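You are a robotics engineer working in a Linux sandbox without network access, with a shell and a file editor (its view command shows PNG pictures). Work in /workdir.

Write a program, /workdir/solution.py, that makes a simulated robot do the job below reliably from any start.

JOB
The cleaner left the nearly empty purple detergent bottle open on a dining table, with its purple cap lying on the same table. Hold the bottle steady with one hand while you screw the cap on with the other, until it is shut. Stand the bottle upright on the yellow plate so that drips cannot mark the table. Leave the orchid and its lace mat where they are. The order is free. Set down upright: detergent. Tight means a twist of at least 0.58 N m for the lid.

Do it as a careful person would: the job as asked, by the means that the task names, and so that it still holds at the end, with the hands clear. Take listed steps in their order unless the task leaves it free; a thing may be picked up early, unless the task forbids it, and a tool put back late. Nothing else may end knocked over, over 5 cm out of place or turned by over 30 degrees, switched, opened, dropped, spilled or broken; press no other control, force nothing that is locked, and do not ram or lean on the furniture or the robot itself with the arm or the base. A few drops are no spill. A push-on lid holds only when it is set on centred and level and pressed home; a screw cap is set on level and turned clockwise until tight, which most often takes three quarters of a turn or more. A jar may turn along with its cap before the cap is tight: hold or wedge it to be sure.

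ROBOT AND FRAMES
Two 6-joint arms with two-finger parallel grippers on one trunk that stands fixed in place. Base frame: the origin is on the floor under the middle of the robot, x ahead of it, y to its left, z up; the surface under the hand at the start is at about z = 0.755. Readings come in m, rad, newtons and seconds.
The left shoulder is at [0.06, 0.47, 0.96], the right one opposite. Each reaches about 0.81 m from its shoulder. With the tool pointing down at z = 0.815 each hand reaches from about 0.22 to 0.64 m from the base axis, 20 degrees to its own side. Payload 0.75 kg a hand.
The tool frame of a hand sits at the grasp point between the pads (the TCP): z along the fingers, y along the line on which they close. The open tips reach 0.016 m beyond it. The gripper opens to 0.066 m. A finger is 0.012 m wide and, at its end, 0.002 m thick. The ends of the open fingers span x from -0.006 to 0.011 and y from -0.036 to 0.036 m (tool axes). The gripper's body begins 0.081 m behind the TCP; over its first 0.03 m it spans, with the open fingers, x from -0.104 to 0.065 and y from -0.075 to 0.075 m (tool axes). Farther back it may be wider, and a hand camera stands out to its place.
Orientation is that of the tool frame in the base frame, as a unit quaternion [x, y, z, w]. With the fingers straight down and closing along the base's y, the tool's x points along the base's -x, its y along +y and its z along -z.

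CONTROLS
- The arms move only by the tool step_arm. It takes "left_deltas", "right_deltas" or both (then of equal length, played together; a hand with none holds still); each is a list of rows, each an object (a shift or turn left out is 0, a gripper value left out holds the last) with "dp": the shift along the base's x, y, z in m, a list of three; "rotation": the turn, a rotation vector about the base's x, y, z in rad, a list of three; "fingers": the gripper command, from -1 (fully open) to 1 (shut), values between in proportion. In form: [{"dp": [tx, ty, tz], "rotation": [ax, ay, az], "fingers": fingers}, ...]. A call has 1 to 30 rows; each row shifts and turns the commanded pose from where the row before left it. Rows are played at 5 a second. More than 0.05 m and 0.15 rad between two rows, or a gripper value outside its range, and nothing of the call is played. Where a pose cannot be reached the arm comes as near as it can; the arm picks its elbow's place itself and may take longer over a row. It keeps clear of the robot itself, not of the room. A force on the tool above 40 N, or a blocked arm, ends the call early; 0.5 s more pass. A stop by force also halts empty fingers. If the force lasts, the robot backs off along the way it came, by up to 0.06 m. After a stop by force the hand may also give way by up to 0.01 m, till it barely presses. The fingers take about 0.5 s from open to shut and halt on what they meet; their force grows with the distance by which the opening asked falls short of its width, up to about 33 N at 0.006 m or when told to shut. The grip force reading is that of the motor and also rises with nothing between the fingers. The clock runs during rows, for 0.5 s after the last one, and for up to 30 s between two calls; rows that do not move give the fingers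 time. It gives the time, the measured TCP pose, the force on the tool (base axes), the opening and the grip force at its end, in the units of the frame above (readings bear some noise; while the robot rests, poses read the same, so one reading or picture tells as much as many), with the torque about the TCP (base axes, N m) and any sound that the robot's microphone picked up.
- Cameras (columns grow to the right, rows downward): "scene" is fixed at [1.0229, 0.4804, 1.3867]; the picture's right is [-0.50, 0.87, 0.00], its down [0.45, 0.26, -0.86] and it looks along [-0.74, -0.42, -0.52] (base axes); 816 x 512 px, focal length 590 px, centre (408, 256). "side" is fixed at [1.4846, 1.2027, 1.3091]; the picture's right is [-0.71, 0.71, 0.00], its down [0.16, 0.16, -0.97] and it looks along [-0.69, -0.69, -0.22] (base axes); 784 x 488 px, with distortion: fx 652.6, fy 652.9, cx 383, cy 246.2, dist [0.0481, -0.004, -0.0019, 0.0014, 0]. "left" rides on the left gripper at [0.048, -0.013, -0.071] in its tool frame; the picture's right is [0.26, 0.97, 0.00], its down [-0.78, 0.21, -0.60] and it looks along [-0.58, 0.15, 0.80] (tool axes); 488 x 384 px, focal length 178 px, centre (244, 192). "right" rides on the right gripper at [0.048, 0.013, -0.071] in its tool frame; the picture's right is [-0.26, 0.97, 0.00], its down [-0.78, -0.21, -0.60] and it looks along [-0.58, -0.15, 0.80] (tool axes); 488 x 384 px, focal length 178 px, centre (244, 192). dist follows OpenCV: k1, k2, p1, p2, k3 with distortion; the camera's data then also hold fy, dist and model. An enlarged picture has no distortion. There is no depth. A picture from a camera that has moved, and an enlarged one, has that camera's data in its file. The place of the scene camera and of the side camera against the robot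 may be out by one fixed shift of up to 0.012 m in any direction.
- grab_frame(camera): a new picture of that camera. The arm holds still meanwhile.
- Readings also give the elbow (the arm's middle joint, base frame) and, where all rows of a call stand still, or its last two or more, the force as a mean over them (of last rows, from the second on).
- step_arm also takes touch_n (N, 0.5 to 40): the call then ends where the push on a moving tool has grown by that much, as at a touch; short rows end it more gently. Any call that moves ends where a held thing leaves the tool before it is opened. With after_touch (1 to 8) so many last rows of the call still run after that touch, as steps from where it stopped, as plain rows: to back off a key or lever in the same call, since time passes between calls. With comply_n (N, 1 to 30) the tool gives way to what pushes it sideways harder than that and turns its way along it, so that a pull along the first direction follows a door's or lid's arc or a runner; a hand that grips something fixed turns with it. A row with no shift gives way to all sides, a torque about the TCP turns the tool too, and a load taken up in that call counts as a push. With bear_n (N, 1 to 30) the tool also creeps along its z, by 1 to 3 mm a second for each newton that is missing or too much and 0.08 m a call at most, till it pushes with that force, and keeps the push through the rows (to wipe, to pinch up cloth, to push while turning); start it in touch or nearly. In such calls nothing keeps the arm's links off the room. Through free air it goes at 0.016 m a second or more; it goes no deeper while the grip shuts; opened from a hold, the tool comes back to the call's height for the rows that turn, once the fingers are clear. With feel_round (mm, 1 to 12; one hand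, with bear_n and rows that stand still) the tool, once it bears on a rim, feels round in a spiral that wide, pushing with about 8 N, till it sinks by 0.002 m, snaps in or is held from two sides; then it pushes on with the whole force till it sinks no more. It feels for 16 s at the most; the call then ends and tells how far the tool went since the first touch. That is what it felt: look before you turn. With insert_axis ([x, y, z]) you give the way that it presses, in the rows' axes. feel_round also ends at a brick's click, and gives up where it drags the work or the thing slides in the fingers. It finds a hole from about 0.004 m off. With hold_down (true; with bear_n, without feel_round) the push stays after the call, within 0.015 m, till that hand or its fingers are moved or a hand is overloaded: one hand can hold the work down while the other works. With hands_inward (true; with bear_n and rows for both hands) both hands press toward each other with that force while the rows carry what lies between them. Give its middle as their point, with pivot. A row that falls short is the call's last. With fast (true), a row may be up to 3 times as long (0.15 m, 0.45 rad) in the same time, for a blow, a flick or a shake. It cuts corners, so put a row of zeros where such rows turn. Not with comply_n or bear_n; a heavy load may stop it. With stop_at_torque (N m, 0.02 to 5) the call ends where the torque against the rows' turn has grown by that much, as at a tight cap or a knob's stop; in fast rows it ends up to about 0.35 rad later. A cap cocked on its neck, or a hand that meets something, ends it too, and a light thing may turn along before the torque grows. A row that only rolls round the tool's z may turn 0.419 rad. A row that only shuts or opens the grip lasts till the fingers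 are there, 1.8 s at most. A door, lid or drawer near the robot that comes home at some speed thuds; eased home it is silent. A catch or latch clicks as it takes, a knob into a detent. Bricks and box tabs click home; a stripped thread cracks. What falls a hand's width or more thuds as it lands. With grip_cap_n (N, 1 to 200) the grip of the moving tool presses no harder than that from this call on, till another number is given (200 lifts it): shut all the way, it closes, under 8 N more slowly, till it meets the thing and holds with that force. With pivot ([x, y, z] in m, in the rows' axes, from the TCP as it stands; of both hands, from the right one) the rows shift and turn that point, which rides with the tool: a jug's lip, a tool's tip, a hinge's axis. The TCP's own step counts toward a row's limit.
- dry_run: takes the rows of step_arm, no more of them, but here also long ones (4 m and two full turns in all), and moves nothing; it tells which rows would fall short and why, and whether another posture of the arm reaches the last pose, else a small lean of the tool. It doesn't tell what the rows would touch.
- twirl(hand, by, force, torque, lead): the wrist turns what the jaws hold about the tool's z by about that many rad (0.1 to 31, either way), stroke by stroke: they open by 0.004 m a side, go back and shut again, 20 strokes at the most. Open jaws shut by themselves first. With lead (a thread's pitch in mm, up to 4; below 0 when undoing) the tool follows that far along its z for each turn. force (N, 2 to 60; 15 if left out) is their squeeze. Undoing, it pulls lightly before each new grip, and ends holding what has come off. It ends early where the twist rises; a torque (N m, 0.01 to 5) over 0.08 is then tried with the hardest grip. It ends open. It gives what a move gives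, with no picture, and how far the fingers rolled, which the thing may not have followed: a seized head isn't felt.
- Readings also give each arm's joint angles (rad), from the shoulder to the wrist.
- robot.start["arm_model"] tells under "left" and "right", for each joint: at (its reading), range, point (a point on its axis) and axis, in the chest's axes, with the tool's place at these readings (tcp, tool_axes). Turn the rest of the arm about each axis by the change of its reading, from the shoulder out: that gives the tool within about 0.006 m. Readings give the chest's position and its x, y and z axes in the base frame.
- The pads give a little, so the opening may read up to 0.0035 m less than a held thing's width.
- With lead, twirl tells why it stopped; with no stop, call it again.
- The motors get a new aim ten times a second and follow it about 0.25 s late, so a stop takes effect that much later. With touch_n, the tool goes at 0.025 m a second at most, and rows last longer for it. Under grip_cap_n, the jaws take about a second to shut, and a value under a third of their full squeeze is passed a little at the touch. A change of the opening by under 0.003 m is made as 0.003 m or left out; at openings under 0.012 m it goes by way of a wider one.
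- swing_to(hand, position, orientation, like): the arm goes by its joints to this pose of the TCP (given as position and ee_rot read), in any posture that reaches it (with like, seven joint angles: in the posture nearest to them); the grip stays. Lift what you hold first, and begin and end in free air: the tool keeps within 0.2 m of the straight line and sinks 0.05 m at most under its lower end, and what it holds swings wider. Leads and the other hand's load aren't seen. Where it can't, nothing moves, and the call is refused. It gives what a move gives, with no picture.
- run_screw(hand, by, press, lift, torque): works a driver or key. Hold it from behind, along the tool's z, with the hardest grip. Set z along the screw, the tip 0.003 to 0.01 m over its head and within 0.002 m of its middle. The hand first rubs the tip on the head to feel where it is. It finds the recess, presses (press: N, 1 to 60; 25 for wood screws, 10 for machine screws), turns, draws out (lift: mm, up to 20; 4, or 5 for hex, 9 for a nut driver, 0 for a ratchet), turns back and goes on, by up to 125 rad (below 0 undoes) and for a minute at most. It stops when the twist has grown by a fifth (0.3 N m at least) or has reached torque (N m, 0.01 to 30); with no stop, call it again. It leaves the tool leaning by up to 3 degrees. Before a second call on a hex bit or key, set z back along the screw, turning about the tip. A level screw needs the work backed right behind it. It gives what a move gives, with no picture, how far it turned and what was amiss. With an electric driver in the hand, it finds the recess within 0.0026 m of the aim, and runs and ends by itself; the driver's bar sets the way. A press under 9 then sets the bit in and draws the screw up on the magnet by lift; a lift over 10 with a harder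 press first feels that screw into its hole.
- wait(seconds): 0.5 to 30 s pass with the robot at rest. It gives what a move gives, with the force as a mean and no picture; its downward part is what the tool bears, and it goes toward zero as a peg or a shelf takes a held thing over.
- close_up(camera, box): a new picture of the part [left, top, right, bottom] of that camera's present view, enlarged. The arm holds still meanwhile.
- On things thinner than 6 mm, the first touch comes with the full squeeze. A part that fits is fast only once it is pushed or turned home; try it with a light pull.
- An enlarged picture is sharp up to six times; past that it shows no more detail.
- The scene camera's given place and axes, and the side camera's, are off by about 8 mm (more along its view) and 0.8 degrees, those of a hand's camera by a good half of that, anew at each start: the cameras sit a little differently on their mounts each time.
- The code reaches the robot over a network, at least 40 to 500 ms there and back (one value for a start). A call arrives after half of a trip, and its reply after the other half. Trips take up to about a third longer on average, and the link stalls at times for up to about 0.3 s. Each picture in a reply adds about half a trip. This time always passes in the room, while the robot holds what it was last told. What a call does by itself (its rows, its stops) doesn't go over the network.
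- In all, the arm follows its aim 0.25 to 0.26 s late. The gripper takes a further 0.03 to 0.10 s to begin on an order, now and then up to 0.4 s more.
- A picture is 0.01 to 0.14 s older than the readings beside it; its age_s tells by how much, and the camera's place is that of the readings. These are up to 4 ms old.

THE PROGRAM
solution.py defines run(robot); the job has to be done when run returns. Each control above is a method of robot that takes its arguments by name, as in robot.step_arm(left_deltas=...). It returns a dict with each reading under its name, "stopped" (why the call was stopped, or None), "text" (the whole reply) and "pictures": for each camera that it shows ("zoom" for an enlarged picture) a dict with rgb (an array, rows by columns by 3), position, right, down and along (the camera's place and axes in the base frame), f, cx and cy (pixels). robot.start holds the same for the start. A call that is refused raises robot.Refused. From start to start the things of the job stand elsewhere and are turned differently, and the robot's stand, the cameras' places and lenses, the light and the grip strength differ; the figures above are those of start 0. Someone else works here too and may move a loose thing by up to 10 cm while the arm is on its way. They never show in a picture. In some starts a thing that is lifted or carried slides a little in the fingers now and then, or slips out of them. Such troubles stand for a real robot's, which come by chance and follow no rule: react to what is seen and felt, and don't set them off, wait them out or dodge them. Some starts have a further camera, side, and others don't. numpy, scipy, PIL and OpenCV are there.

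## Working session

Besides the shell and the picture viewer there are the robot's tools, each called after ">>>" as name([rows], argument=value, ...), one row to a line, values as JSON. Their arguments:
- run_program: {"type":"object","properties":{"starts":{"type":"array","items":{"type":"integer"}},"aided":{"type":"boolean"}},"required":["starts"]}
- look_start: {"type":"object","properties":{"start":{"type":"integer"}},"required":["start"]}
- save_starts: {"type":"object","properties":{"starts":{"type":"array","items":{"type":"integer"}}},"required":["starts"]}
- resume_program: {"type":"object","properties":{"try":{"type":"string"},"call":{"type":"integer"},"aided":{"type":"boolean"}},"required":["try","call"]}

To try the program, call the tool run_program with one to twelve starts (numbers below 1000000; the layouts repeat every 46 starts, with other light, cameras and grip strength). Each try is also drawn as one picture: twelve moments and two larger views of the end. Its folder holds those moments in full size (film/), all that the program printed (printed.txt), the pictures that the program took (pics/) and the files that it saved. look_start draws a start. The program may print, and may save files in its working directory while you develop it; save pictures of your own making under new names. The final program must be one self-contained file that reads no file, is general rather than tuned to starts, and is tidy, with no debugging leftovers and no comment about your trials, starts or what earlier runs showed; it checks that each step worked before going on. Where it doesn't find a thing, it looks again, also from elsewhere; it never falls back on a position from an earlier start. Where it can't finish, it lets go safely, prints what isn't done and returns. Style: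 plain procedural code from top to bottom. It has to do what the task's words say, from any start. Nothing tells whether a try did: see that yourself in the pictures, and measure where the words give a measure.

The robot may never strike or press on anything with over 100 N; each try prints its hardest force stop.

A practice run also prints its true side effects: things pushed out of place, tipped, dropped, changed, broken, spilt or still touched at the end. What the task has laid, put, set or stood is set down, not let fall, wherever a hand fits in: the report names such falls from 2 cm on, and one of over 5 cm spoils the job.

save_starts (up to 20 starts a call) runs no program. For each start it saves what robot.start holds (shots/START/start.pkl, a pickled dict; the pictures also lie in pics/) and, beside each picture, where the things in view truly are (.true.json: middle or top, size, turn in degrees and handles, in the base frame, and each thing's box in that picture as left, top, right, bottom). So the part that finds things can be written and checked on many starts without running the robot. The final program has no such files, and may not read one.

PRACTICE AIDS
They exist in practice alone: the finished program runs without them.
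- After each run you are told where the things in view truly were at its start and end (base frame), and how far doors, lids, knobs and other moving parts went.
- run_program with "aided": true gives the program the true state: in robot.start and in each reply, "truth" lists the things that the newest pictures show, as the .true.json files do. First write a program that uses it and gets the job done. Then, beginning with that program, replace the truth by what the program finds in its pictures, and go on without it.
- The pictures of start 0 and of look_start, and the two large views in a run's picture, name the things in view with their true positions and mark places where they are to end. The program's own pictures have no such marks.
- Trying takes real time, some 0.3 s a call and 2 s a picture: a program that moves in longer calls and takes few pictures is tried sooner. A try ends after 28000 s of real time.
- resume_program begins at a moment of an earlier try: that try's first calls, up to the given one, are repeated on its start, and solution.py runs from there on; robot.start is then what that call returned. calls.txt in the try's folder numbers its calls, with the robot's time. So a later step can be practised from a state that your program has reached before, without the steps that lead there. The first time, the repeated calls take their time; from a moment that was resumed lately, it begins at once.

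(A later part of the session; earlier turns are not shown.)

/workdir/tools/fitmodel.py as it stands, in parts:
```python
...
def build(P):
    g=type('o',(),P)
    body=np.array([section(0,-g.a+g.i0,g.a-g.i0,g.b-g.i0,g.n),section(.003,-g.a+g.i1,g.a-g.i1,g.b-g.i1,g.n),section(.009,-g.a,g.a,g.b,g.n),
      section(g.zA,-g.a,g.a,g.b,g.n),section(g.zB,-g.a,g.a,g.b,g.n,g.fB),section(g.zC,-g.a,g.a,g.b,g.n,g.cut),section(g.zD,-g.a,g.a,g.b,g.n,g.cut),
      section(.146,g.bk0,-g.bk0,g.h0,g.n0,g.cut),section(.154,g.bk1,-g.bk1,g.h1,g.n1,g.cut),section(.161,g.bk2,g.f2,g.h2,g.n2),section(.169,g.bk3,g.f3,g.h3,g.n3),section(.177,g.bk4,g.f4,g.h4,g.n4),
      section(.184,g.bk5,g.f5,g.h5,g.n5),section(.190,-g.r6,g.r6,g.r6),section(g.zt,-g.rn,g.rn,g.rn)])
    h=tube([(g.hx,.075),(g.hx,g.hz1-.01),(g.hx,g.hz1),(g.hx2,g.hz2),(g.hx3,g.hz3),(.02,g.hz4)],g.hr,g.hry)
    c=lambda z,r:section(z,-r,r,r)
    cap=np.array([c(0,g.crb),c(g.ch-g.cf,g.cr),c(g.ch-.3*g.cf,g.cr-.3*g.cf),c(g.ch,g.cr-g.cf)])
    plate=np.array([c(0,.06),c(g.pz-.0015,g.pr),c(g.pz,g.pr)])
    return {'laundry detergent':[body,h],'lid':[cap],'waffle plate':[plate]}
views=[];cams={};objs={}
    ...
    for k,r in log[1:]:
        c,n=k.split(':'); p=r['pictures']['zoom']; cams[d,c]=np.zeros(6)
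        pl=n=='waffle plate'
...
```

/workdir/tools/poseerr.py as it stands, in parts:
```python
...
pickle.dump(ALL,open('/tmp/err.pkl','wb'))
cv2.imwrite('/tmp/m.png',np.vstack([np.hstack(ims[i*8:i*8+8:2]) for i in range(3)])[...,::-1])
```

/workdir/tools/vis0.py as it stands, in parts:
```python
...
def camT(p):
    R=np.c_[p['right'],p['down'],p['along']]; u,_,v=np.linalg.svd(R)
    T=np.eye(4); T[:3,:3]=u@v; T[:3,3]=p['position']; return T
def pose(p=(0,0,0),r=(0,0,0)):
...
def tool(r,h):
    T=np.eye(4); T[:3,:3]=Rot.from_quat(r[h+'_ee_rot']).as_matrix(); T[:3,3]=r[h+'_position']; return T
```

```bash
mkdir -p /workdir/src; cd /workdir; cat > src/10_base.py <<'E'
"""Screw the cap on the detergent bottle and stand the bottle on the plate.

The bottle, the cap and the plate are found by fitting their outlines to the pictures. The same
fit tells where each hand truly is, so every grasp is lined up by sight. All that is known about
the room is kept in one dict, w.
"""
import cv2
import numpy as np
from scipy.ndimage import map_coordinates
from scipy.optimize import minimize
from scipy.spatial.transform import Rotation

HANDS = ("left", "right")
UP = np.array([0.0, 0.0, 1.0])
TABLE_Z = 0.755
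AREA = ((0.2, 0.85), (-0.45, 0.6))          # where things are looked for (x and y)

# The things, in metres from the middle of their foot; the bottle's handle lies along its x.
NECK_TOP, NECK_WIDTH, SHUT_TOP = 0.198, 0.052, 0.228
HANDLE_AT, HANDLE_WIDTH = np.array([0.0594, 0.0, 0.117]), 0.023
CAP_TOP, CAP_WIDTH = 0.0395, 0.057
PLATE_RADIUS, PLATE_FLOOR = 0.1045, 0.004

# The arms.
UPPER_ARM, FOREARM, HAND_LENGTH, OPENING = 0.3058, 0.3, 0.2, 0.066
FINGERS_DOWN = np.diag([-1.0, 1.0, -1.0])


# ---------------------------------------------------------------- geometry and shapes

def pose(place=(0, 0, 0), turn=(0, 0, 0)):
    T = np.eye(4)
    T[:3, :3] = Rotation.from_rotvec(turn).as_matrix()
    T[:3, 3] = place
    return T


def apply(T, points):
    return np.asarray(points) @ T[:3, :3].T + T[:3, 3]


def nudged(T, change):
    """T shifted by change[:3] and turned about its own origin by change[3:], in base axes."""
    out = pose(T[:3, 3] + change[:3], change[3:])
    out[:3, :3] = out[:3, :3] @ T[:3, :3]
    return out


def difference(T, origin):
    """The change with which nudged() takes origin to T."""
    turn = Rotation.from_matrix(T[:3, :3] @ origin[:3, :3].T).as_rotvec()
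    return np.r_[T[:3, 3] - origin[:3, 3], turn]


def raised(T, height):
    return nudged(T, np.r_[0, 0, height, 0, 0, 0])


def standing(x, y, yaw=0.0, z=TABLE_Z):
    return pose((x, y, z), (0, 0, yaw))


def yaw_of(T):
    return np.arctan2(T[1, 0], T[0, 0])


def lean_of(T):
    return np.arccos(np.clip(T[2, 2], -1, 1))


def wrap(angle):
    return (angle + np.pi) % (2 * np.pi) - np.pi


def gap(a, b):
    """Level distance between two poses."""
    return np.linalg.norm(a[:2, 3] - b[:2, 3])


def section(z, back, front, half_width, power=2.0, cut=1.0):
    """A level ring of points on a rounded box, cut off at x = cut."""
    angle = np.arange(48) * np.pi / 24
    c, s = np.cos(angle), np.sin(angle)
    r = (abs(c) ** power + abs(s) ** power) ** (-1 / power)
    x = np.minimum((back + front) / 2 + (front - back) / 2 * r * c, cut)
    return np.c_[x, half_width * r * s, np.full(48, z)]


def lathe(*profile):
    return np.array([section(z, -r, r, r) for z, r in profile])


def tube(path, radius):
    way = np.gradient(np.array(path), axis=0)
    way /= np.linalg.norm(way, axis=1)[:, None]
    c, s, _ = section(0, -radius, radius, radius).T
    return np.array([np.c_[x + c * dz, s, z - c * dx] for (x, z), (dx, dz) in zip(path, way)])


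def frustum(*levels):
    """Rectangles (z, x0, x1, y0, y1) stacked along z."""
    return np.array([[(x0, y0, z), (x1, y0, z), (x1, y1, z), (x0, y1, z)]
                     for z, x0, x1, y0, y1 in levels])


def finger_pair(width, *levels):
    """Both fingers at this opening; y of the levels counts outward from the fingertip's pad."""
    one = frustum(*levels) + (0, width / 2, 0)
    return [one, one * (1, -1, 1)]


# A shape is a list of stacks of rings; each two rings in a row span a convex piece.
SHAPES = {
    "bottle": [
        np.array([section(*row) for row in (
            (0.0010, -0.0680, 0.0680, 0.0355, 3.0),
            (0.0040, -0.0730, 0.0730, 0.0406, 3.0),
            (0.0100, -0.0748, 0.0748, 0.0424, 3.0),
            (0.0805, -0.0748, 0.0748, 0.0424, 3.0),
            (0.0820, -0.0748, 0.0748, 0.0424, 3.0, 0.0708),
            (0.1010, -0.0748, 0.0748, 0.0424, 3.0, 0.0178),
            (0.1337, -0.0748, 0.0748, 0.0424, 3.0, 0.0178),
            (0.1470, -0.0687, 0.0687, 0.0388, 2.9, 0.0178),
            (0.1550, -0.0600, 0.0600, 0.0334, 2.7, 0.0178),
            (0.1620, -0.0515, 0.0296, 0.0304, 2.6),
            (0.1700, -0.0375, 0.0310, 0.0330, 2.6),
            (0.1780, -0.0311, 0.0307, 0.0304, 2.2),
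            (0.1850, -0.0267, 0.0265, 0.0266, 2.0),
            (NECK_TOP, -0.0259, 0.0259, 0.0259, 2.0))]),
        tube([(0.0594, 0.076), (0.0594, 0.125), (0.0594, 0.135), (0.0546, 0.1453),
              (0.0488, 0.1505), (0.02, 0.160)], HANDLE_WIDTH / 2)],
    "cap": [lathe((0, 0.0288), (CAP_TOP - 0.0018, 0.0281), (CAP_TOP - 0.0005, 0.0276),
                  (CAP_TOP, 0.0263))],
    "plate": [lathe((0, 0.06), (0.013, PLATE_RADIUS), (0.0145, PLATE_RADIUS))],
}
FINGER_TIP = ((0.016, -0.0017, 0.0081, 0.0, 0.0017), (-0.014, -0.0126, 0.0141, 0.003, 0.015))
FINGER_WHOLE = ((0.017, -0.003, 0.0095, -0.001, 0.003), (-0.03, -0.02, 0.02, 0.003, 0.024),
                (-0.05, -0.028, 0.03, -0.004, 0.034))
HAND_BODY = [frustum((-0.05, -0.03, 0.03, -0.07, 0.07), (-0.125, -0.04, 0.065, -0.075, 0.075)),
             frustum((-0.081, -0.104, 0.0, -0.04, 0.04), (-0.145, -0.104, 0.0, -0.04, 0.04)),
             frustum((-0.11, -0.04, 0.04, -0.04, 0.04), (-0.24, -0.04, 0.04, -0.04, 0.04))]

E
cat > src/20_vision.py <<'E'

# ---------------------------------------------------------------- pictures

def reported_camera(picture):
    T = pose(picture["position"])
    axes = np.c_[picture["right"], picture["down"], picture["along"]]
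    T[:3, :3] = Rotation.from_matrix(axes).as_matrix()
    return T


def read_tool(w, hand):
    return pose(w["now"][hand + "_position"],
                Rotation.from_quat(w["now"][hand + "_ee_rot"]).as_rotvec())


def true_tool(w, hand):
    return nudged(read_tool(w, hand), w["error"][hand])


def camera_of(w, view):
    """The camera's true pose: that of its carrier (a hand, or itself) put right, then its mount."""
    return nudged(view["carrier"], w["error"][view["eye"]]) @ w["mount"][view["eye"]]


def project(view, points):
    """Pixels of points that are given in the camera's frame."""
    return points[..., :2] / np.maximum(points[..., 2:], 0.005) * view["f"] + view["centre"]


def on_level(w, view, pixel, z):
    """Where the ray through a pixel meets the height z."""
    camera = camera_of(w, view)
    ray = camera[:3, :3] @ np.r_[(pixel - view["centre"]) / view["f"], 1]
    return camera[:3, 3] + ray * (z - camera[2, 3]) / min(ray[2], -0.05)


def sample(image, pixels):
    return map_coordinates(image, [pixels[..., 1], pixels[..., 0]], order=1, mode="nearest")


def draw(view, shape, T):
    """Silhouette of a shape at pose T in the camera's frame, and the edges of its pieces."""
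    mask = np.zeros(view["rgb"].shape[:2], np.uint8)
    starts, ends = [np.zeros((0, 3))], [np.zeros((0, 3))]
    for stack in shape:
        seen = apply(T, stack)
        pixels = project(view, seen).astype(np.float32)
        for k in range(len(stack) - 1):
            if seen[k:k + 2, :, 2].min() > 0.005:
                piece = pixels[k:k + 2].reshape(-1, 2)
                hull = cv2.convexHull(piece, returnPoints=False)[:, 0]
                cv2.fillConvexPoly(mask, np.round(piece[hull] * 16).astype(np.int32), 1, shift=4)
                starts.append(stack[k:k + 2].reshape(-1, 3)[hull])
                ends.append(np.roll(starts[-1], -1, axis=0))
    return mask, np.concatenate(starts), np.concatenate(ends)


def outline(view, shape, T, spacing=3.0):
    """Points of a shape along its silhouette, their pixels and outward normals, and the mask."""
    mask, a, b = draw(view, shape, T)
    start = project(view, apply(T, a))
    along = project(view, apply(T, b)) - start
    length = np.linalg.norm(along, axis=1)
    total = np.r_[0, np.cumsum(length)]
    at = np.arange(0.3, total[-1], spacing)
    k = np.searchsorted(total, at) - 1
    points = a[k] + ((at - total[k]) / length[k])[:, None] * (b - a)[k]
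    normals = np.c_[along[k, 1], -along[k, 0]] / length[k, None]
    pixels = project(view, apply(T, points))
    keep = np.all((pixels > 6) & (pixels < np.array(mask.shape[::-1]) - 7), axis=1)
    keep &= sample(mask, np.round(pixels + 1.6 * normals)) == 0
    return points[keep], pixels[keep], normals[keep], mask


def arm_shape(w, hand):
    """Rough solids round a hand and its forearm, in the tool's frame."""
    elbow = apply(np.linalg.inv(true_tool(w, hand)), w["now"][hand + "_elbow"])
    cube = frustum((-0.03, -0.03, 0.03, -0.03, 0.03), (0.03, -0.03, 0.03, -0.03, 0.03))
    cube = cube.reshape(-1, 3)
    forearm = np.array([cube + (0, 0, -HAND_LENGTH), cube + elbow])
    return HAND_BODY + [forearm] + finger_pair(w["now"][hand + "_width"], *FINGER_WHOLE)


def make_view(w, eye, picture):
    """A picture with its camera, its purple and yellow parts, and the parts the robot hides."""
    rgb = picture["rgb"]
    centre = np.array([picture["cx"], picture["cy"]]) - 0.5
    if picture.get("dist") is not None:
        lens = np.array([[picture["f"], 0, centre[0]], [0, picture["f"], centre[1]], [0, 0, 1]])
        rgb = cv2.undistort(rgb, lens, np.array(picture["dist"], float))
    rgb = rgb.astype(np.float32)
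    r, g, b = cv2.split(cv2.GaussianBlur(rgb, (0, 0), 0.8))
    purple = np.minimum(b - g, np.minimum(2.2 * (r - g) + 4, 3 * (b - r) + 12)) / (b + 25)
    yellow = (np.minimum(r, g) - b) / (g + 60)
    view = {"eye": eye, "rgb": rgb, "f": picture["f"], "centre": centre,
            "carrier": reported_camera(picture) @ np.linalg.inv(w["told_mount"][eye]),
            "colour": {"bottle": purple, "cap": purple, "plate": yellow}}
    hidden = np.zeros(rgb.shape[:2], np.uint8)
    for hand in HANDS:
        if hand == eye:
            fingers = finger_pair(w["now"][hand + "_width"], *FINGER_WHOLE)
            hidden |= draw(view, fingers, np.linalg.inv(w["mount"][hand]))[0]
        else:
            T = np.linalg.inv(camera_of(w, view)) @ true_tool(w, hand)
            hidden |= draw(view, arm_shape(w, hand), T)[0]
    view["hidden"] = hidden
    return view


def photograph(w, eye, names=(), margin=0.025):
    """A new view, enlarged round the named things where that gains something."""
    first = w["robot"].start["pictures"][eye]
    size = np.array(first["rgb"].shape[1::-1])
    if names:
        carrier = read_tool(w, eye) if eye in HANDS else reported_camera(first)
        view = {"eye": eye, "carrier": carrier, "f": first["f"],
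                "centre": np.array([first["cx"], first["cy"]])}
        points = np.concatenate([apply(w["thing"][n], SHAPES[n][0]).reshape(-1, 3) for n in names])
        points = apply(np.linalg.inv(camera_of(w, view)), points)
        pixels = project(view, points)
        room = margin * view["f"] / max(points[:, 2].mean(), 0.05)
        low = np.clip(pixels.min(axis=0) - room, 0, size)
        high = np.clip(pixels.max(axis=0) + room, 0, size)
        if np.all(high - low > 20) and np.all(high - low < 0.85 * size):
            reply = w["robot"].close_up(camera=eye, box=[int(v) for v in (*low, *high)])
            return make_view(w, eye, reply["pictures"]["zoom"])
    return make_view(w, eye, w["robot"].grab_frame(camera=eye)["pictures"][eye])


def calibrate_mount(w, hand, views):
    """Find where a hand's camera sits from the fingertips' edges; returns their contrast."""
    told = w["told_mount"][hand]
    tips = finger_pair(w["now"][hand + "_width"], *FINGER_TIP)
    traced = []
    for view in views:
        points, _, normals, _ = outline(view, tips, np.linalg.inv(told), 1.5)
        keep = points[:, 2] > FINGER_TIP[1][0] + 0.001
        traced.append((view, points[keep], normals[keep], np.log(view["rgb"].mean(axis=2) + 15)))

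    def contrast(shifts, greys, reach):
        total = 0
        for (view, points, normals, _), grey in zip(traced, greys):
            pixels = project(view, (points - told[:3, 3] - shifts[:, None]) @ told[:3, :3])
            step = sample(grey, pixels + reach * normals) - sample(grey, pixels - reach * normals)
            total = total + np.tanh(step / 0.3).mean(axis=1)
        return total / len(views)

    blurred = [cv2.GaussianBlur(t[3], (0, 0), 1.2) for t in traced]
    grid = np.mgrid[-12:13:1.5, -12:13:1.5, -12:13:2].reshape(3, -1).T / 1000
    shift = grid[contrast(grid, blurred, 2.0).argmax()]
    for greys, reach in ((blurred, 1.5), ([t[3] for t in traced], 0.6)):
        best = minimize(lambda s: -contrast(s[None], greys, reach)[0], shift, method="Nelder-Mead",
                        options={"initial_simplex": shift + np.r_[[[0, 0, 0]], np.eye(3)] * 0.0007,
                                 "xatol": 2e-5})
        shift = best.x
    w["mount"][hand] = pose(shift) @ told
    return contrast(shift[None], blurred, 2.0)[0]


# ---------------------------------------------------------------- fitting outlines

def find_edges(view, name, pixels, normals, reach):
    """Distance along each normal to the nearest edge of the thing's colour, and which were found."""
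    steps = np.arange(-reach - 4, reach + 4.01, 0.5)
    inside = sample(view["colour"][name], pixels[:, None] + steps[:, None] * normals[:, None]) > 0.18
    count = np.cumsum(np.c_[np.zeros(len(pixels)), inside], axis=1)
    k = np.arange(8, len(steps) - 8)
    is_edge = (count[:, k] - count[:, k - 6] == 6) & (count[:, k + 6] == count[:, k])
    rough = steps[k[np.where(is_edge, abs(steps[k]), np.inf).argmin(axis=1)]]
    across = rough[:, None] + np.arange(-5, 4.01, 0.5)
    line = pixels[:, None] + across[..., None] * normals[:, None]
    colours = np.stack([sample(view["rgb"][..., c], line) for c in range(3)], axis=-1)
    outer = colours[:, -3:].mean(axis=1, keepdims=True)
    change = colours[:, :3].mean(axis=1, keepdims=True) - outer
    share = ((colours - outer) * change).sum(axis=-1) / ((change ** 2).sum(axis=-1) + 1e-6)
    return across[:, 0] - 0.25 + 0.5 * np.clip(share, 0, 1).sum(axis=1), is_edge.any(axis=1)


def match_outlines(w, view, names, reach):
    """For each thing: the outline points that can be seen, their normals and how far off they are."""
    to_camera = np.linalg.inv(camera_of(w, view))
    drawn = {n: outline(view, SHAPES[n], to_camera @ T) for n, T in w["thing"].items()}
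    out = {}
    for name in names:
        points, pixels, normals, _ = drawn[name]
        blocked = view["hidden"].copy()
        for other in drawn:
            if other not in (name, "plate"):
                blocked |= drawn[other][3]
        keep = (sample(blocked, pixels + 3 * normals) == 0) & (sample(blocked, pixels) == 0)
        if name == "bottle":                    # the label and the shaded foot make no true edge
            x, z = abs(points[:, 0]), points[:, 2]
            keep &= (z > 0.072) | (x > 0.062) & (z > 0.009) | (z < 0.009) & (z > 0.003)
        if keep.sum() >= 10:
            points, pixels, normals = apply(w["thing"][name], points[keep]), pixels[keep], normals[keep]
            pixel_size = apply(to_camera, points)[:, 2].mean() / view["f"]
            off, found = find_edges(view, name, pixels, normals, np.clip(reach / pixel_size, 2.5, 60))
            found &= sample(view["hidden"], pixels + (off[:, None] + 2) * normals) == 0
            out[name] = points, normals, off, found, pixel_size
    return out


def agreement(w, view, name):
    """How many points of a thing's outline are in view, and the share that lies on an edge."""
    match = match_outlines(w, view, [name], 0.002).get(name)
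    if match is None:
        return 0, 0.0
    _, _, off, found, pixel_size = match
    return len(off), np.mean(found & (abs(off) < max(1.0, 0.0012 / pixel_size)))


def fit(w, views, doubts, reaches=(0.012, 0.008, 0.005, 0.003, 0.002, 0.0015)):
    """Refine the poses of things and the errors of cameras so that the outlines fit the views.

    doubts gives, for each thing and each camera that may change, six standard deviations about
    the present value; reaches tells how far from the outline each round looks for an edge.
    """
    names = [n for n in doubts if n in SHAPES]
    slot = {key: slice(6 * k, 6 * k + 6) for k, key in enumerate(doubts)}
    before = {n: w["thing"][n] for n in names}
    errors = dict(w["error"])
    stiffness = np.concatenate([doubts[key] for key in doubts]) ** -2.0
    change = np.zeros(len(stiffness))
    for reach in reaches:
        normal, pull = np.diag(stiffness), -stiffness * change
        for view in views:
            camera = camera_of(w, view)
            pivot = view["carrier"][:3, 3] + w["error"][view["eye"]][:3]
            for name, (points, normals, off, found, size) in match_outlines(w, view, names, reach).items():
                points, normals, off = points[found], normals[found], off[found]
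                seen = apply(np.linalg.inv(camera), points)
                slope = np.c_[normals, -(normals * seen[:, :2]).sum(axis=1) / seen[:, 2]]
                slope = (slope * view["f"] / seen[:, 2:]) @ camera[:3, :3].T
                rows = np.zeros((len(off), len(change)))
                rows[:, slot[name]] = np.c_[slope, np.cross(points - w["thing"][name][:3, 3], slope)]
                if view["eye"] in slot:
                    rows[:, slot[view["eye"]]] = -np.c_[slope, np.cross(points - pivot, slope)]
                noise = np.hypot(0.5, 0.0004 / size)
                weight = (1 + (off / max(noise, 0.4 * reach / size)) ** 2) ** -2 / noise ** 2
                weight *= min(0.3, 30 / max(len(off), 1))
                normal += rows.T @ (weight[:, None] * rows)
                pull += rows.T @ (weight * off)
        change += np.linalg.solve(normal, pull)
        for key in doubts:
            if key in SHAPES:
                w["thing"][key] = nudged(before[key], change[slot[key]])
            else:
                w["error"][key] = errors[key] + change[slot[key]]


def doubt(shift, lean, turn=None, height=None):
    return np.array([shift, shift, shift if height is None else height,
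                     lean, lean, lean if turn is None else turn])


ON_TABLE = doubt(0.02, 0.001, 0.3, 0.0003)
AS_FOUND = doubt(0.001, 0.001, 0.01, 0.0003)


# ---------------------------------------------------------------- searching

def evidence(w, view, name):
    """Per pixel: 1 for the thing's colour, -1 for another one, 0 where nothing can be told."""
    out = np.where(view["colour"][name] > 0.18, 1, -1).astype(np.float32)
    to_camera = np.linalg.inv(camera_of(w, view))
    if name != "bottle" and "bottle" in w["thing"]:
        mask = draw(view, SHAPES["bottle"], to_camera @ w["thing"]["bottle"])[0]
        out[cv2.dilate(mask, np.ones((7, 7))) > 0] = 0
    out[(view["hidden"] > 0) & (out < 0)] = 0
    return out


def search(w, view, name, guess):
    """Slide a thing's silhouette over a view: the best pose on the table, and its score (to 1)."""
    small = cv2.resize(evidence(w, view, name), None, fx=0.5, fy=0.5, interpolation=cv2.INTER_AREA)
    to_camera = np.linalg.inv(camera_of(w, view))
    height = SHAPES[name][0][..., 2].max() / 2
    rows, columns = np.indices(small.shape)
    rays = np.dstack([(np.dstack([columns, rows]) * 2 + 0.5 - view["centre"]) / view["f"],
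                      np.ones(small.shape)]) @ to_camera[:3, :3]
    eye = camera_of(w, view)[:3, 3]
    spots = eye + rays * (TABLE_Z + height - eye[2]) / np.minimum(rays[..., 2:], -0.01)
    allowed = np.all((spots[..., :2] > np.array(AREA)[:, 0]) & (spots[..., :2] < np.array(AREA)[:, 1]), axis=2)
    T, score = guess, 0.0
    for _ in range(2):
        middle = apply(T, (0, 0, height) if T[2, 2] > 0.5 else (0, 0, CAP_TOP / 2))
        canvas = dict(view, centre=view["centre"] - project(view, apply(to_camera, middle))
                      + np.array(view["rgb"].shape[1::-1]) // 4 * 2 + 0.5)
        mask = draw(canvas, SHAPES[name], to_camera @ T)[0].astype(np.float32)
        mask = cv2.resize(mask, small.shape[::-1], interpolation=cv2.INTER_AREA)
        if mask.sum() < 4:
            return guess, 0.0
        scores = cv2.filter2D(small, -1, mask / mask.sum(), borderType=cv2.BORDER_CONSTANT)
        rim = cv2.dilate(mask, np.ones((7, 7))) - mask
        scores -= cv2.filter2D(np.maximum(small, 0), -1, rim / mask.sum(), borderType=cv2.BORDER_CONSTANT)
        best = np.unravel_index(np.where(allowed, scores, -2).argmax(), small.shape)
        T, score = nudged(T, np.r_[spots[best][:2] - middle[:2], 0, 0, 0, 0]), scores[best]
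    return T, score


def aim_camera(w, view, names):
    """Find a hand's orientation error roughly, by turning the things' outlines onto their colours."""
    turns = np.radians(np.mgrid[-9:10:1.5, -9:10:1.5, -8:9:4].reshape(3, -1).T)
    tool = nudged(view["carrier"], w["error"][view["eye"]])
    total = np.zeros(len(turns))
    for name in names:
        T = w["thing"][name]
        points, _, normals, _ = outline(view, SHAPES[name], np.linalg.inv(camera_of(w, view)) @ T)
        colour = cv2.GaussianBlur((view["colour"][name] > 0.18).astype(np.float32), (0, 0), 2)
        offsets = apply(T, points) - tool[:3, 3]
        turned = np.einsum("pi,kij->kpj", offsets, Rotation.from_rotvec(turns).as_matrix())
        pixels = project(view, apply(np.linalg.inv(w["mount"][view["eye"]]), turned @ tool[:3, :3]))
        total += (sample(colour, pixels - 3 * normals) - sample(colour, pixels + 3 * normals)).sum(axis=1)
    best = (total * np.exp(-(turns ** 2).sum(axis=1) / 0.3)).argmax()
    if total[best] > 8:
        w["error"][view["eye"]] = w["error"][view["eye"]] + np.r_[0, 0, 0, turns[best]]

E
cat > tools/lib.py <<'E'
import glob,pickle,json,sys,time
src=''.join(open(f).read() for f in sorted(glob.glob('/workdir/src/[0-9]*.py')))
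exec(src)
np.set_printoptions(precision=1,suppress=True,linewidth=200)
class Fake:
    def __init__(s,start): s.start=start
def blank(start):
    w={'robot':Fake(start),'now':start,'thing':{}}
    eyes=list(start['pictures'])
    w['error']={e:np.zeros(6) for e in eyes}
    w['told_mount']={e:np.linalg.inv(read_tool(w,e))@reported_camera(start['pictures'][e]) if e in HANDS else np.eye(4) for e in eyes}
    w['mount']=dict(w['told_mount']); return w
NAME={'laundry detergent':'bottle','lid':'cap','waffle plate':'plate'}
def truth(s):
    th={}
    for f in glob.glob(f'/workdir/shots/{s}/pics/*.true.json'):
        for t in json.load(open(f))['things']:
            if t['name'] in NAME: th[NAME[t['name']]]=t
    return th
def overlay(w,view,scale=1):
    im=view['rgb'].astype(np.uint8).copy(); im[view['hidden']>0]=im[view['hidden']>0]*0.7+(40,0,0)
    for n,(P,N,off,found,sz) in match_outlines(w,view,list(w['thing']),.002).items():
        px=project(view,apply(np.linalg.inv(camera_of(w,view)),P))
        for a,o,f in zip(px,off,found): cv2.circle(im,tuple(np.round(a).astype(int)),1 if im.shape[1]>600 else 0,(0,255,0) if f and abs(o)<max(1,.0012/sz) else (255,0,0),-1)
    return im
def sheet(ims,cols,path='/tmp/m.png',size=(488,384)):
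    ims=[cv2.resize(i,size,interpolation=cv2.INTER_AREA) for i in ims]
    ims+=[ims[0]*0]*(-len(ims)%cols)
    cv2.imwrite(path,np.vstack([np.hstack(ims[i:i+cols]) for i in range(0,len(ims),cols)])[...,::-1])
E
cat > /tmp/a.py <<'E'
exec(open('tools/lib.py').read())
S=[];ims=[]
for s in range(20):
    st=pickle.load(open(f'shots/{s}/start.pkl','rb')); w=blank(st); o=[]
    for h in HANDS:
        t=time.time(); v=make_view(w,h,st['pictures'][h]); c=calibrate_mount(w,h,[v]); sh=(w['mount'][h]-w['told_mount'][h])[:3,3]*1000; S.append(sh)
        o+=[sh,'%.2f %.1fs'%(c,time.time()-t)]
        im=np.clip(255*(v['rgb']/255)**.6,0,255).astype(np.uint8)[100:260,120:370]; im=cv2.resize(im,None,fx=2,fy=2,interpolation=cv2.INTER_CUBIC)
        for a in outline(v,finger_pair(.066,*FINGER_TIP),np.linalg.inv(w['mount'][h]))[1]: cv2.circle(im,tuple(np.round((a-(120,100))*2+.5).astype(int)),1,(0,255,0),-1)
        ims.append(im)
    print(s,*o)
print(np.mean(S,0),np.std(S,0)); sheet(ims,6,size=(320,205))
E
python3 /tmp/a.py
```

```text
0 [-1.2  3.4  5.1] 0.83 0.2s [-7.7  5.5  8.6] 0.91 0.1s
1 [ 0.3 -0.3  2.5] 0.79 0.1s [-1.9  0.   4.7] 0.87 0.1s
2 [-5.9  1.3 -3.1] 0.86 0.1s [-4.3 -6.1  7.9] 0.91 0.1s
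3 [-0.5  4.6  4.7] 0.75 0.1s [  7.1   2.6 -12.6] 0.62 0.1s
4 [ 6.5 -2.1  0.2] 0.83 0.1s [2.8 2.8 6.2] 0.91 0.1s
5 [-0.9 -1.4 -5. ] 0.76 0.1s [-6.4  0.8 -0.1] 0.94 0.1s
6 [  3.6   1.7 -10.5] 0.64 0.1s [ 1.9 -4.   1.4] 0.95 0.1s
7 [ 3.3 -2.7 -0.5] 0.85 0.1s [-4.7  1.3 -4.8] 0.95 0.1s
8 [ 4.3  0.3 -0.8] 0.82 0.1s [-3.3  0.9 -0.8] 0.87 0.1s
9 [-3.6  4.8  2.8] 0.88 0.1s [1.4 2.5 4.6] 0.89 0.1s
10 [ 2.1 -4.2 -4.8] 0.81 0.1s [-3.3  1.6  3.4] 0.92 0.1s
11 [-2.7 -1.3  3.2] 0.66 0.1s [-1.5 -3.8 -3.6] 0.95 0.1s
12 [ 3.1 -0.6 -4. ] 0.76 0.1s [ 0.3 -4.1  3.2] 0.96 0.1s
13 [ 3.7 -1.4  2.5] 0.86 0.1s [-6.3 -0.8  5.5] 0.89 0.1s
14 [ 6.3  1.4 -1.4] 0.88 0.1s [-2.9 -2.3  2.5] 0.81 0.1s
15 [-2.7 -5.1  1.4] 0.73 0.1s [ 9.6 -1.   0.4] 0.91 0.1s
16 [ 4.3 -3.4 -1.8] 0.78 0.1s [ 3.5  4.2 -1.1] 0.84 0.1s
17 [-0.4  2.8  5. ] 0.78 0.1s [-1.3  2.6 -2.3] 0.97 0.1s
18 [-0.2  4.5 -2.4] 0.85 0.1s [ 0.5 -4.2 -0.2] 0.94 0.1s
19 [0.9 1.2 1.8] 0.91 0.1s [-6.2 -2.7  7.1] 0.68 0.1s
[-0.1 -0.   0.6] [4.1 3.  4.5]
```

View /tmp/m.png

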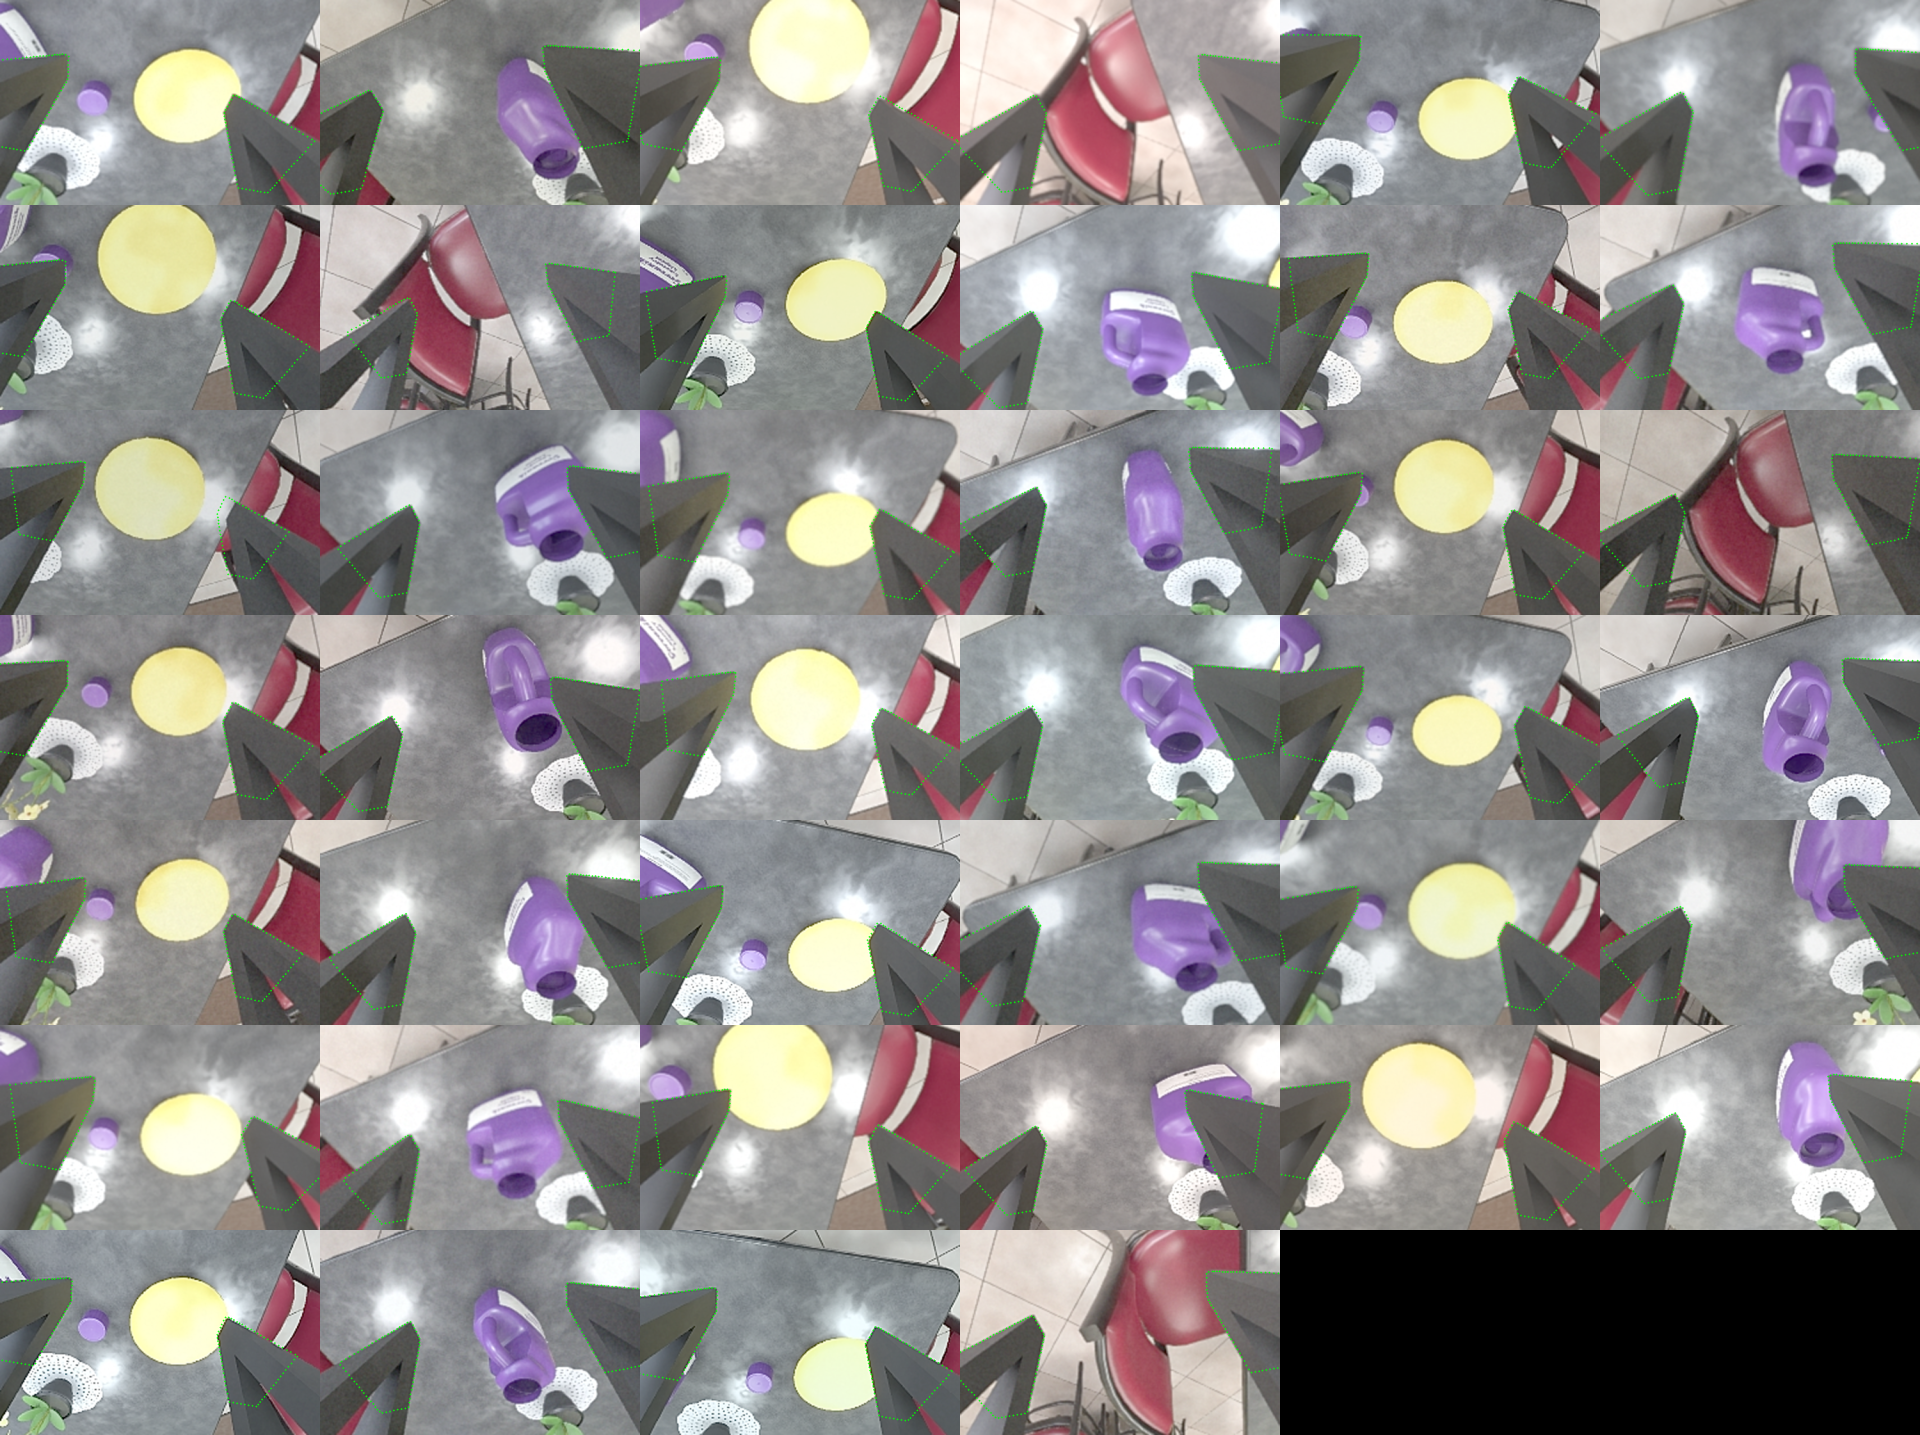

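```bash
cd /workdir; sed -i 's/np.log(view\["rgb"\].mean(axis=2) + 15)/np.log(view["rgb"].max(axis=2) + 15)/; s/np.mgrid\[-12:13:1.5, -12:13:1.5, -12:13:2\]/np.mgrid[-15:16:1.5, -15:16:1.5, -14:15:2]/' src/20_vision.py
cat > src/30_survey.py <<'E'

def support(w, views, name):
    """How well the views bear out a thing's pose: points on its edges, less some for the others."""
    rated = [agreement(w, view, name) for view in views]
    return sum(np.sqrt(count) * (share - 0.35) for count, share in rated)


def candidates(w, view, name):
    """The likeliest poses of a thing in one view."""
    w["thing"].pop(name, None)
    T, score = search(w, view, name, standing(0.45, 0.1))
    if name != "bottle":
        return [T] if score > 0.3 else []
    tried = [search(w, view, name, standing(*T[:2, 3], yaw)) for yaw in np.arange(12) * np.pi / 6]
    tried.sort(key=lambda found: -found[1])
    return [P for T, score in tried[:3] if score > 0.3 for P in (T, T @ pose(turn=np.pi * UP))]


def locate(w, views, name):
    """Find a thing anywhere on the table; the first views are asked first. True if it is found."""
    for view in views:
        best = None
        for T in candidates(w, view, name):
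            w["thing"][name] = T
            fit(w, [view], {name: ON_TABLE}, (0.015, 0.01, 0.006, 0.004, 0.002))
            count, share = agreement(w, view, name)
            merit = support(w, views, name)
            if count >= 12 and share > 0.5 and (best is None or merit > best[0]):
                best = merit, w["thing"][name]
        if best:
            w["thing"][name] = best[1]
            return True
    w["thing"].pop(name, None)
    return False

E
cat > /tmp/a.py <<'E'
exec(open('tools/lib.py').read())
ims=[]
for s in range(20):
    st=pickle.load(open(f'shots/{s}/start.pkl','rb')); w=blank(st); o=[]; t=time.time(); tr=truth(s)
    for h in HANDS: o.append('%.2f'%calibrate_mount(w,h,[make_view(w,h,st['pictures'][h])]))
    V={e:make_view(w,e,p) for e,p in st['pictures'].items()}
    for n in SHAPES:
        ok=locate(w,[V['scene']],n)
        if ok and n in tr:
            T=w['thing'][n]; o+=[n,(T[:2,3]-tr[n]['centre'][:2])*1000,'%d %.2f'%agreement(w,V['scene'],n)]
            if n=='bottle': o.append('yaw %.0f'%np.degrees(wrap(yaw_of(T)-np.radians(tr[n]['yaw']))))
        else: o+=[n,ok]
    print(s,*o,'%.1fs'%(time.time()-t))
    names=list(w['thing'])
    fit(w,[V['scene']],{'scene':doubt(.007,.008),**{n:ON_TABLE for n in names}},(.005,.003,.002,.002))
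    for h in HANDS:
        aim_camera(w,V[h],names); fit(w,[V[h]],{h:doubt(.01,.04),**{n:AS_FOUND for n in names}})
    fit(w,[V[e] for e in('scene','left','right')],{'scene':doubt(.007,.008),'left':doubt(.004,.04),'right':doubt(.004,.04),**{n:ON_TABLE for n in names}},(.005,.003,.002,.002))
    print('     ',*[(w['thing'][n][:2,3]-tr[n]['centre'][:2])*1000 for n in names if n in tr],[[round(agreement(w,V[e],n)[1],2).__float__() for n in names] for e in('scene','left','right')],*[np.r_[w['error'][h][:3]*1000,np.degrees(w['error'][h][3:])] for h in HANDS])
    ims+=[overlay(w,V[e]) for e in ('scene','left','right')]
pickle.dump(ims,open('/tmp/ims.pkl','wb'))
E
python3 /tmp/a.py
```

```text
0 0.92 0.93 bottle [ 9.7 -3.4] 179 0.72 yaw -0 cap [12.7 -3.2] 89 0.94 plate False 1.2s
      [ 8.8 -3.3] [11.3 -3.4] [[0.72, 0.96], [0.67, 0.91], [0.95, 0.0]] [ 6.2  6.7 -1.1 -2.4  0.2 -0.6] [ 0.9 -2.5  2.9 -2.3  1.9 -7.2]
1 0.92 0.88 bottle [6.4 8.6] 162 0.72 yaw -2 cap [6.1 6.1] 65 0.89 plate False 1.0s
      [2.4 6. ] [3.2 4.2] [[0.74, 0.95], [0.83, 0.92], [0.62, 0.0]] [ 7.8  7.3 -0.   0.2 -1.6 -3.6] [-0.4  0.   0.1  3.   5.6 -7.2]
2 0.91 0.94 bottle [-5.7 10.5] 266 0.60 yaw 1 cap [-5.1 11.2] 97 0.93 plate [-3.3  9.7] 237 1.00 1.1s
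      [-5.9  6.7] [-5.7  6.3] [-4.   4.8] [[0.68, 0.97, 1.0], [0.0, 0.96, 1.0], [0.79, 0.92, 1.0]] [-7.7  2.4 -0.7 -3.2  1.2  1.9] [-0.4  9.3  4.1 -1.2  0.5  2.9]
3 0.92 0.80 bottle [ 10.7 -10.1] 213 0.58 yaw -0 cap [ 8.4 -9.1] 77 0.78 plate [ 7.4 -9.8] 251 1.00 1.1s
      [ 7.8 -8.6] [ 5.9 -7.8] [ 4.8 -8.8] [[0.54, 0.78, 1.0], [0.64, 0.76, 1.0], [0.21, 0.0, 0.0]] [ 7.4 -6.6 -1.6  1.9 -1.1 -0.3] [ 0.6 -1.5 -0.9  1.2 -5.4 -0.2]
4 0.91 0.94 bottle [  0.4 -12.4] 238 0.76 yaw 0 cap [  1.5 -12. ] 104 0.86 plate [  3.4 -11.8] 236 1.00 1.1s
      [-0.5 -9.5] [-0.2 -9.3] [ 1.3 -9.8] [[0.79, 0.86, 1.0], [0.36, 0.65, 1.0], [0.6, 0.0, 0.96]] [ 5.2 -9.6 -0.9  2.2 -4.  -2.5] [-0.4 -0.6  1.4  0.9 -1.7 -1.9]
5 0.89 0.95 bottle [ 8.1 -8.3] 273 0.74 yaw 1 cap [ 3.2 -6.4] 99 0.94 plate [ 0.1 -6.2] 279 1.00 1.2s
      [ 5.3 -7.8] [ 1.  -7.1] [-1.9 -7.4] [[0.74, 0.95, 1.0], [0.07, 0.94, 1.0], [0.67, 0.0, 1.0]] [ 1.4 -4.8  1.  -0.5  2.8  3.5] [ 1.5 -9.1  0.8 -1.9 -3.9 -1.8]
6 0.76 0.96 bottle [ 5.4 -9.3] 209 0.69 yaw 0 cap [ 3.7 -8.5] 109 0.82 plate [  4.4 -10.3] 274 0.97 1.1s
      [ 3.  -7.2] [ 1.9 -5.9] [ 2.7 -7.2] [[0.68, 0.83, 0.99], [0.86, 0.0, 1.0], [0.46, 0.0, 1.0]] [ 0.3 -8.9 -3.9 -2.8  1.4  5. ] [ 2.1 -5.8  3.5 -1.1  0.2  0.2]
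7 0.89 0.96 bottle [-4.5 -0.8] 272 0.62 yaw 1 cap [-6.8 -0.3] 95 0.94 plate [-8.6 -1. ] 250 0.99 1.1s
      [-3.5 -2.5] [-5.7 -2.7] [-7.4 -4. ] [[0.68, 0.95, 1.0], [0.76, 0.84, 0.98], [0.88, 0.0, 0.0]] [-1.3  1.8  0.1  1.8 -1.6  0.7] [-5.6 -0.2  3.9  2.1 -1.8  2.9]
8 0.93 0.87 bottle [19.2  6.8] 234 0.54 yaw -2 cap [20.4  4.3] 89 0.97 plate [21.5  4.2] 254 0.97 1.2s
      [13.4  7. ] [15.4  5.5] [16.9  5.9] [[0.65, 0.98, 1.0], [0.71, 0.83, 1.0], [0.71, 0.0, 0.0]] [16.5  8.1  1.6 -1.8  2.1 -2.3] [-0.2  1.2 -0.3 -1.2  3.3 -4. ]
9 0.96 0.94 bottle [15.8 10.2] 233 0.62 yaw -2 cap [16.6 11.4] 100 0.88 plate [18.2 15.8] 305 0.50 1.2s
      [17.3 10.4] [17.7  8.6] [17.8  9.7] [[0.75, 0.92, 1.0], [0.55, 0.86, 1.0], [0.96, 0.0, 0.06]] [15.2  5.1  1.3 -4.1  0.3 -0.6] [-0.1  3.7  4.4  5.1 -1.2  2.5]
10 0.88 0.95 bottle [-17.9  -7.6] 297 0.64 yaw 1 cap [-17.4  -8. ] 108 0.95 plate [-17.9  -8.1] 291 0.64 1.2s
      [-12.7  -8.5] [-12.3  -9.5] [-12.1 -10.4] [[0.69, 0.97, 0.94], [0.46, 0.0, 0.91], [0.77, 0.0, 1.0]] [ -9.2 -11.9   4.8  -3.8   4.2   0.1] [-6.2 -7.3 -0.6 -1.7 -1.5  0.5]
11 0.80 0.96 bottle False cap True plate False 1.1s
      [[0.94], [0.89], [0.0]] [-2.5  0.9  0.9 -0.6 -1.3  0.3] [0. 0. 0. 0. 0. 0.]
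12 0.87 0.97 bottle [-4.7  2.1] 200 0.60 yaw 0 cap [-5.5 -0.7] 71 0.94 plate [-3.9  1. ] 227 1.00 1.1s
      [-7.   3.4] [-8.7  1.3] [-8.9  1.9] [[0.63, 0.96, 1.0], [0.93, 0.92, 1.0], [0.8, 0.0, 1.0]] [-0.7  0.9 -4.8  4.7 -1.6  1.2] [-4.5  2.2  3.9  0.5  2.   4.8]
13 0.93 0.92 bottle [-1.1 -0.7] 146 0.64 yaw -180 cap [-1.5  0.2] 68 0.96 plate [-2.2  1.6] 240 0.84 1.1s
      [ 0.5 -0.4] [0.3 0.5] [-0.8  1.3] [[0.56, 0.96, 0.88], [0.11, 0.72, 0.8], [0.46, 0.0, 0.0]] [ 5.5 -4.1  2.2 -1.   1.4  3.5] [-3.2  3.1 16.7  2.1  6.  -1. ]
14 0.93 0.92 bottle [  6.5 -35.5] 192 0.69 yaw -1 cap [  6.1 -34.4] 74 0.95 plate [  5.5 -32.7] 232 0.98 1.1s
      [  5.8 -27. ] [  4.5 -26.5] [  2.4 -26.1] [[0.69, 0.92, 1.0], [0.73, 0.94, 0.93], [0.62, 0.0, 0.0]] [  1.5 -26.3   1.   -2.9   1.1   1.1] [17.1 -9.8  7.7 -6.2 -1.1 -2.9]
15 0.81 0.94 bottle [10.5  3.3] 295 0.53 yaw 1 cap [ 6.1 -3.6] 96 0.89 plate False 1.2s
      [3.6 7.1] [2.6 6.4] [[0.82, 0.96], [0.57, 0.92], [0.55, 0.0]] [ 0.6 -3.2 -0.6 -0.6 -1.6  3.3] [ 6.4 -2.8  2.3 -0.   0.2  1.1]
16 0.94 0.92 bottle [18.2 -8. ] 245 0.78 yaw 1 cap [ 19.4 -10. ] 108 0.89 plate [ 21.6 -11.6] 284 0.56 1.4s
      [ 8.5 -2.9] [10.4 -4.2] [13.4 -5.1] [[0.79, 0.94, 0.99], [0.65, 0.76, 0.96], [0.4, 0.0, 1.0]] [12.5 -1.9 -1.1  1.  -1.1 -5.1] [-11.8   3.6  -1.5  -1.    2.6  -7.7]
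17 0.93 0.97 bottle [15.9 -3.9] 264 0.79 yaw 0 cap [14.7 -3.4] 110 0.96 plate [15.5 -4.4] 295 0.92 1.3s
      [ 9.9 -5.7] [10.2 -5.5] [11.9 -6.4] [[0.85, 0.95, 0.91], [0.68, 0.0, 0.92], [0.8, 0.0, 0.97]] [14.3 -1.5  0.3  1.9  0.3 -2.4] [ 9.4 -4.1  2.4 -0.3 -0.7 -2. ]
18 0.92 0.94 bottle [-4.8 -4.1] 228 0.79 yaw -0 cap [-5.8 -3.8] 103 0.95 plate [-5.4 -5. ] 269 0.98 1.2s
      [-7.3 -3.6] [-8.  -2.8] [-7.4 -3.4] [[0.83, 0.94, 1.0], [0.26, 0.94, 0.94], [0.75, 0.0, 1.0]] [-9.7 -2.3 -0.6 -1.8  1.2 -2.3] [-5.6 -0.5  2.2 -0.1 -1.4  3.2]
19 0.94 0.89 bottle [-12.7   0.8] 197 0.75 yaw -3 cap [-14.3   2.1] 76 0.89 plate False 1.0s
      [-12.9  -1.2] [-14.7   0.9] [[0.78, 0.89], [0.0, 0.16], [0.0, 0.0]] [-0.1  0.6  0.6  4.7  2.9 -3.8] [0. 0. 0. 0. 0. 0.]
```

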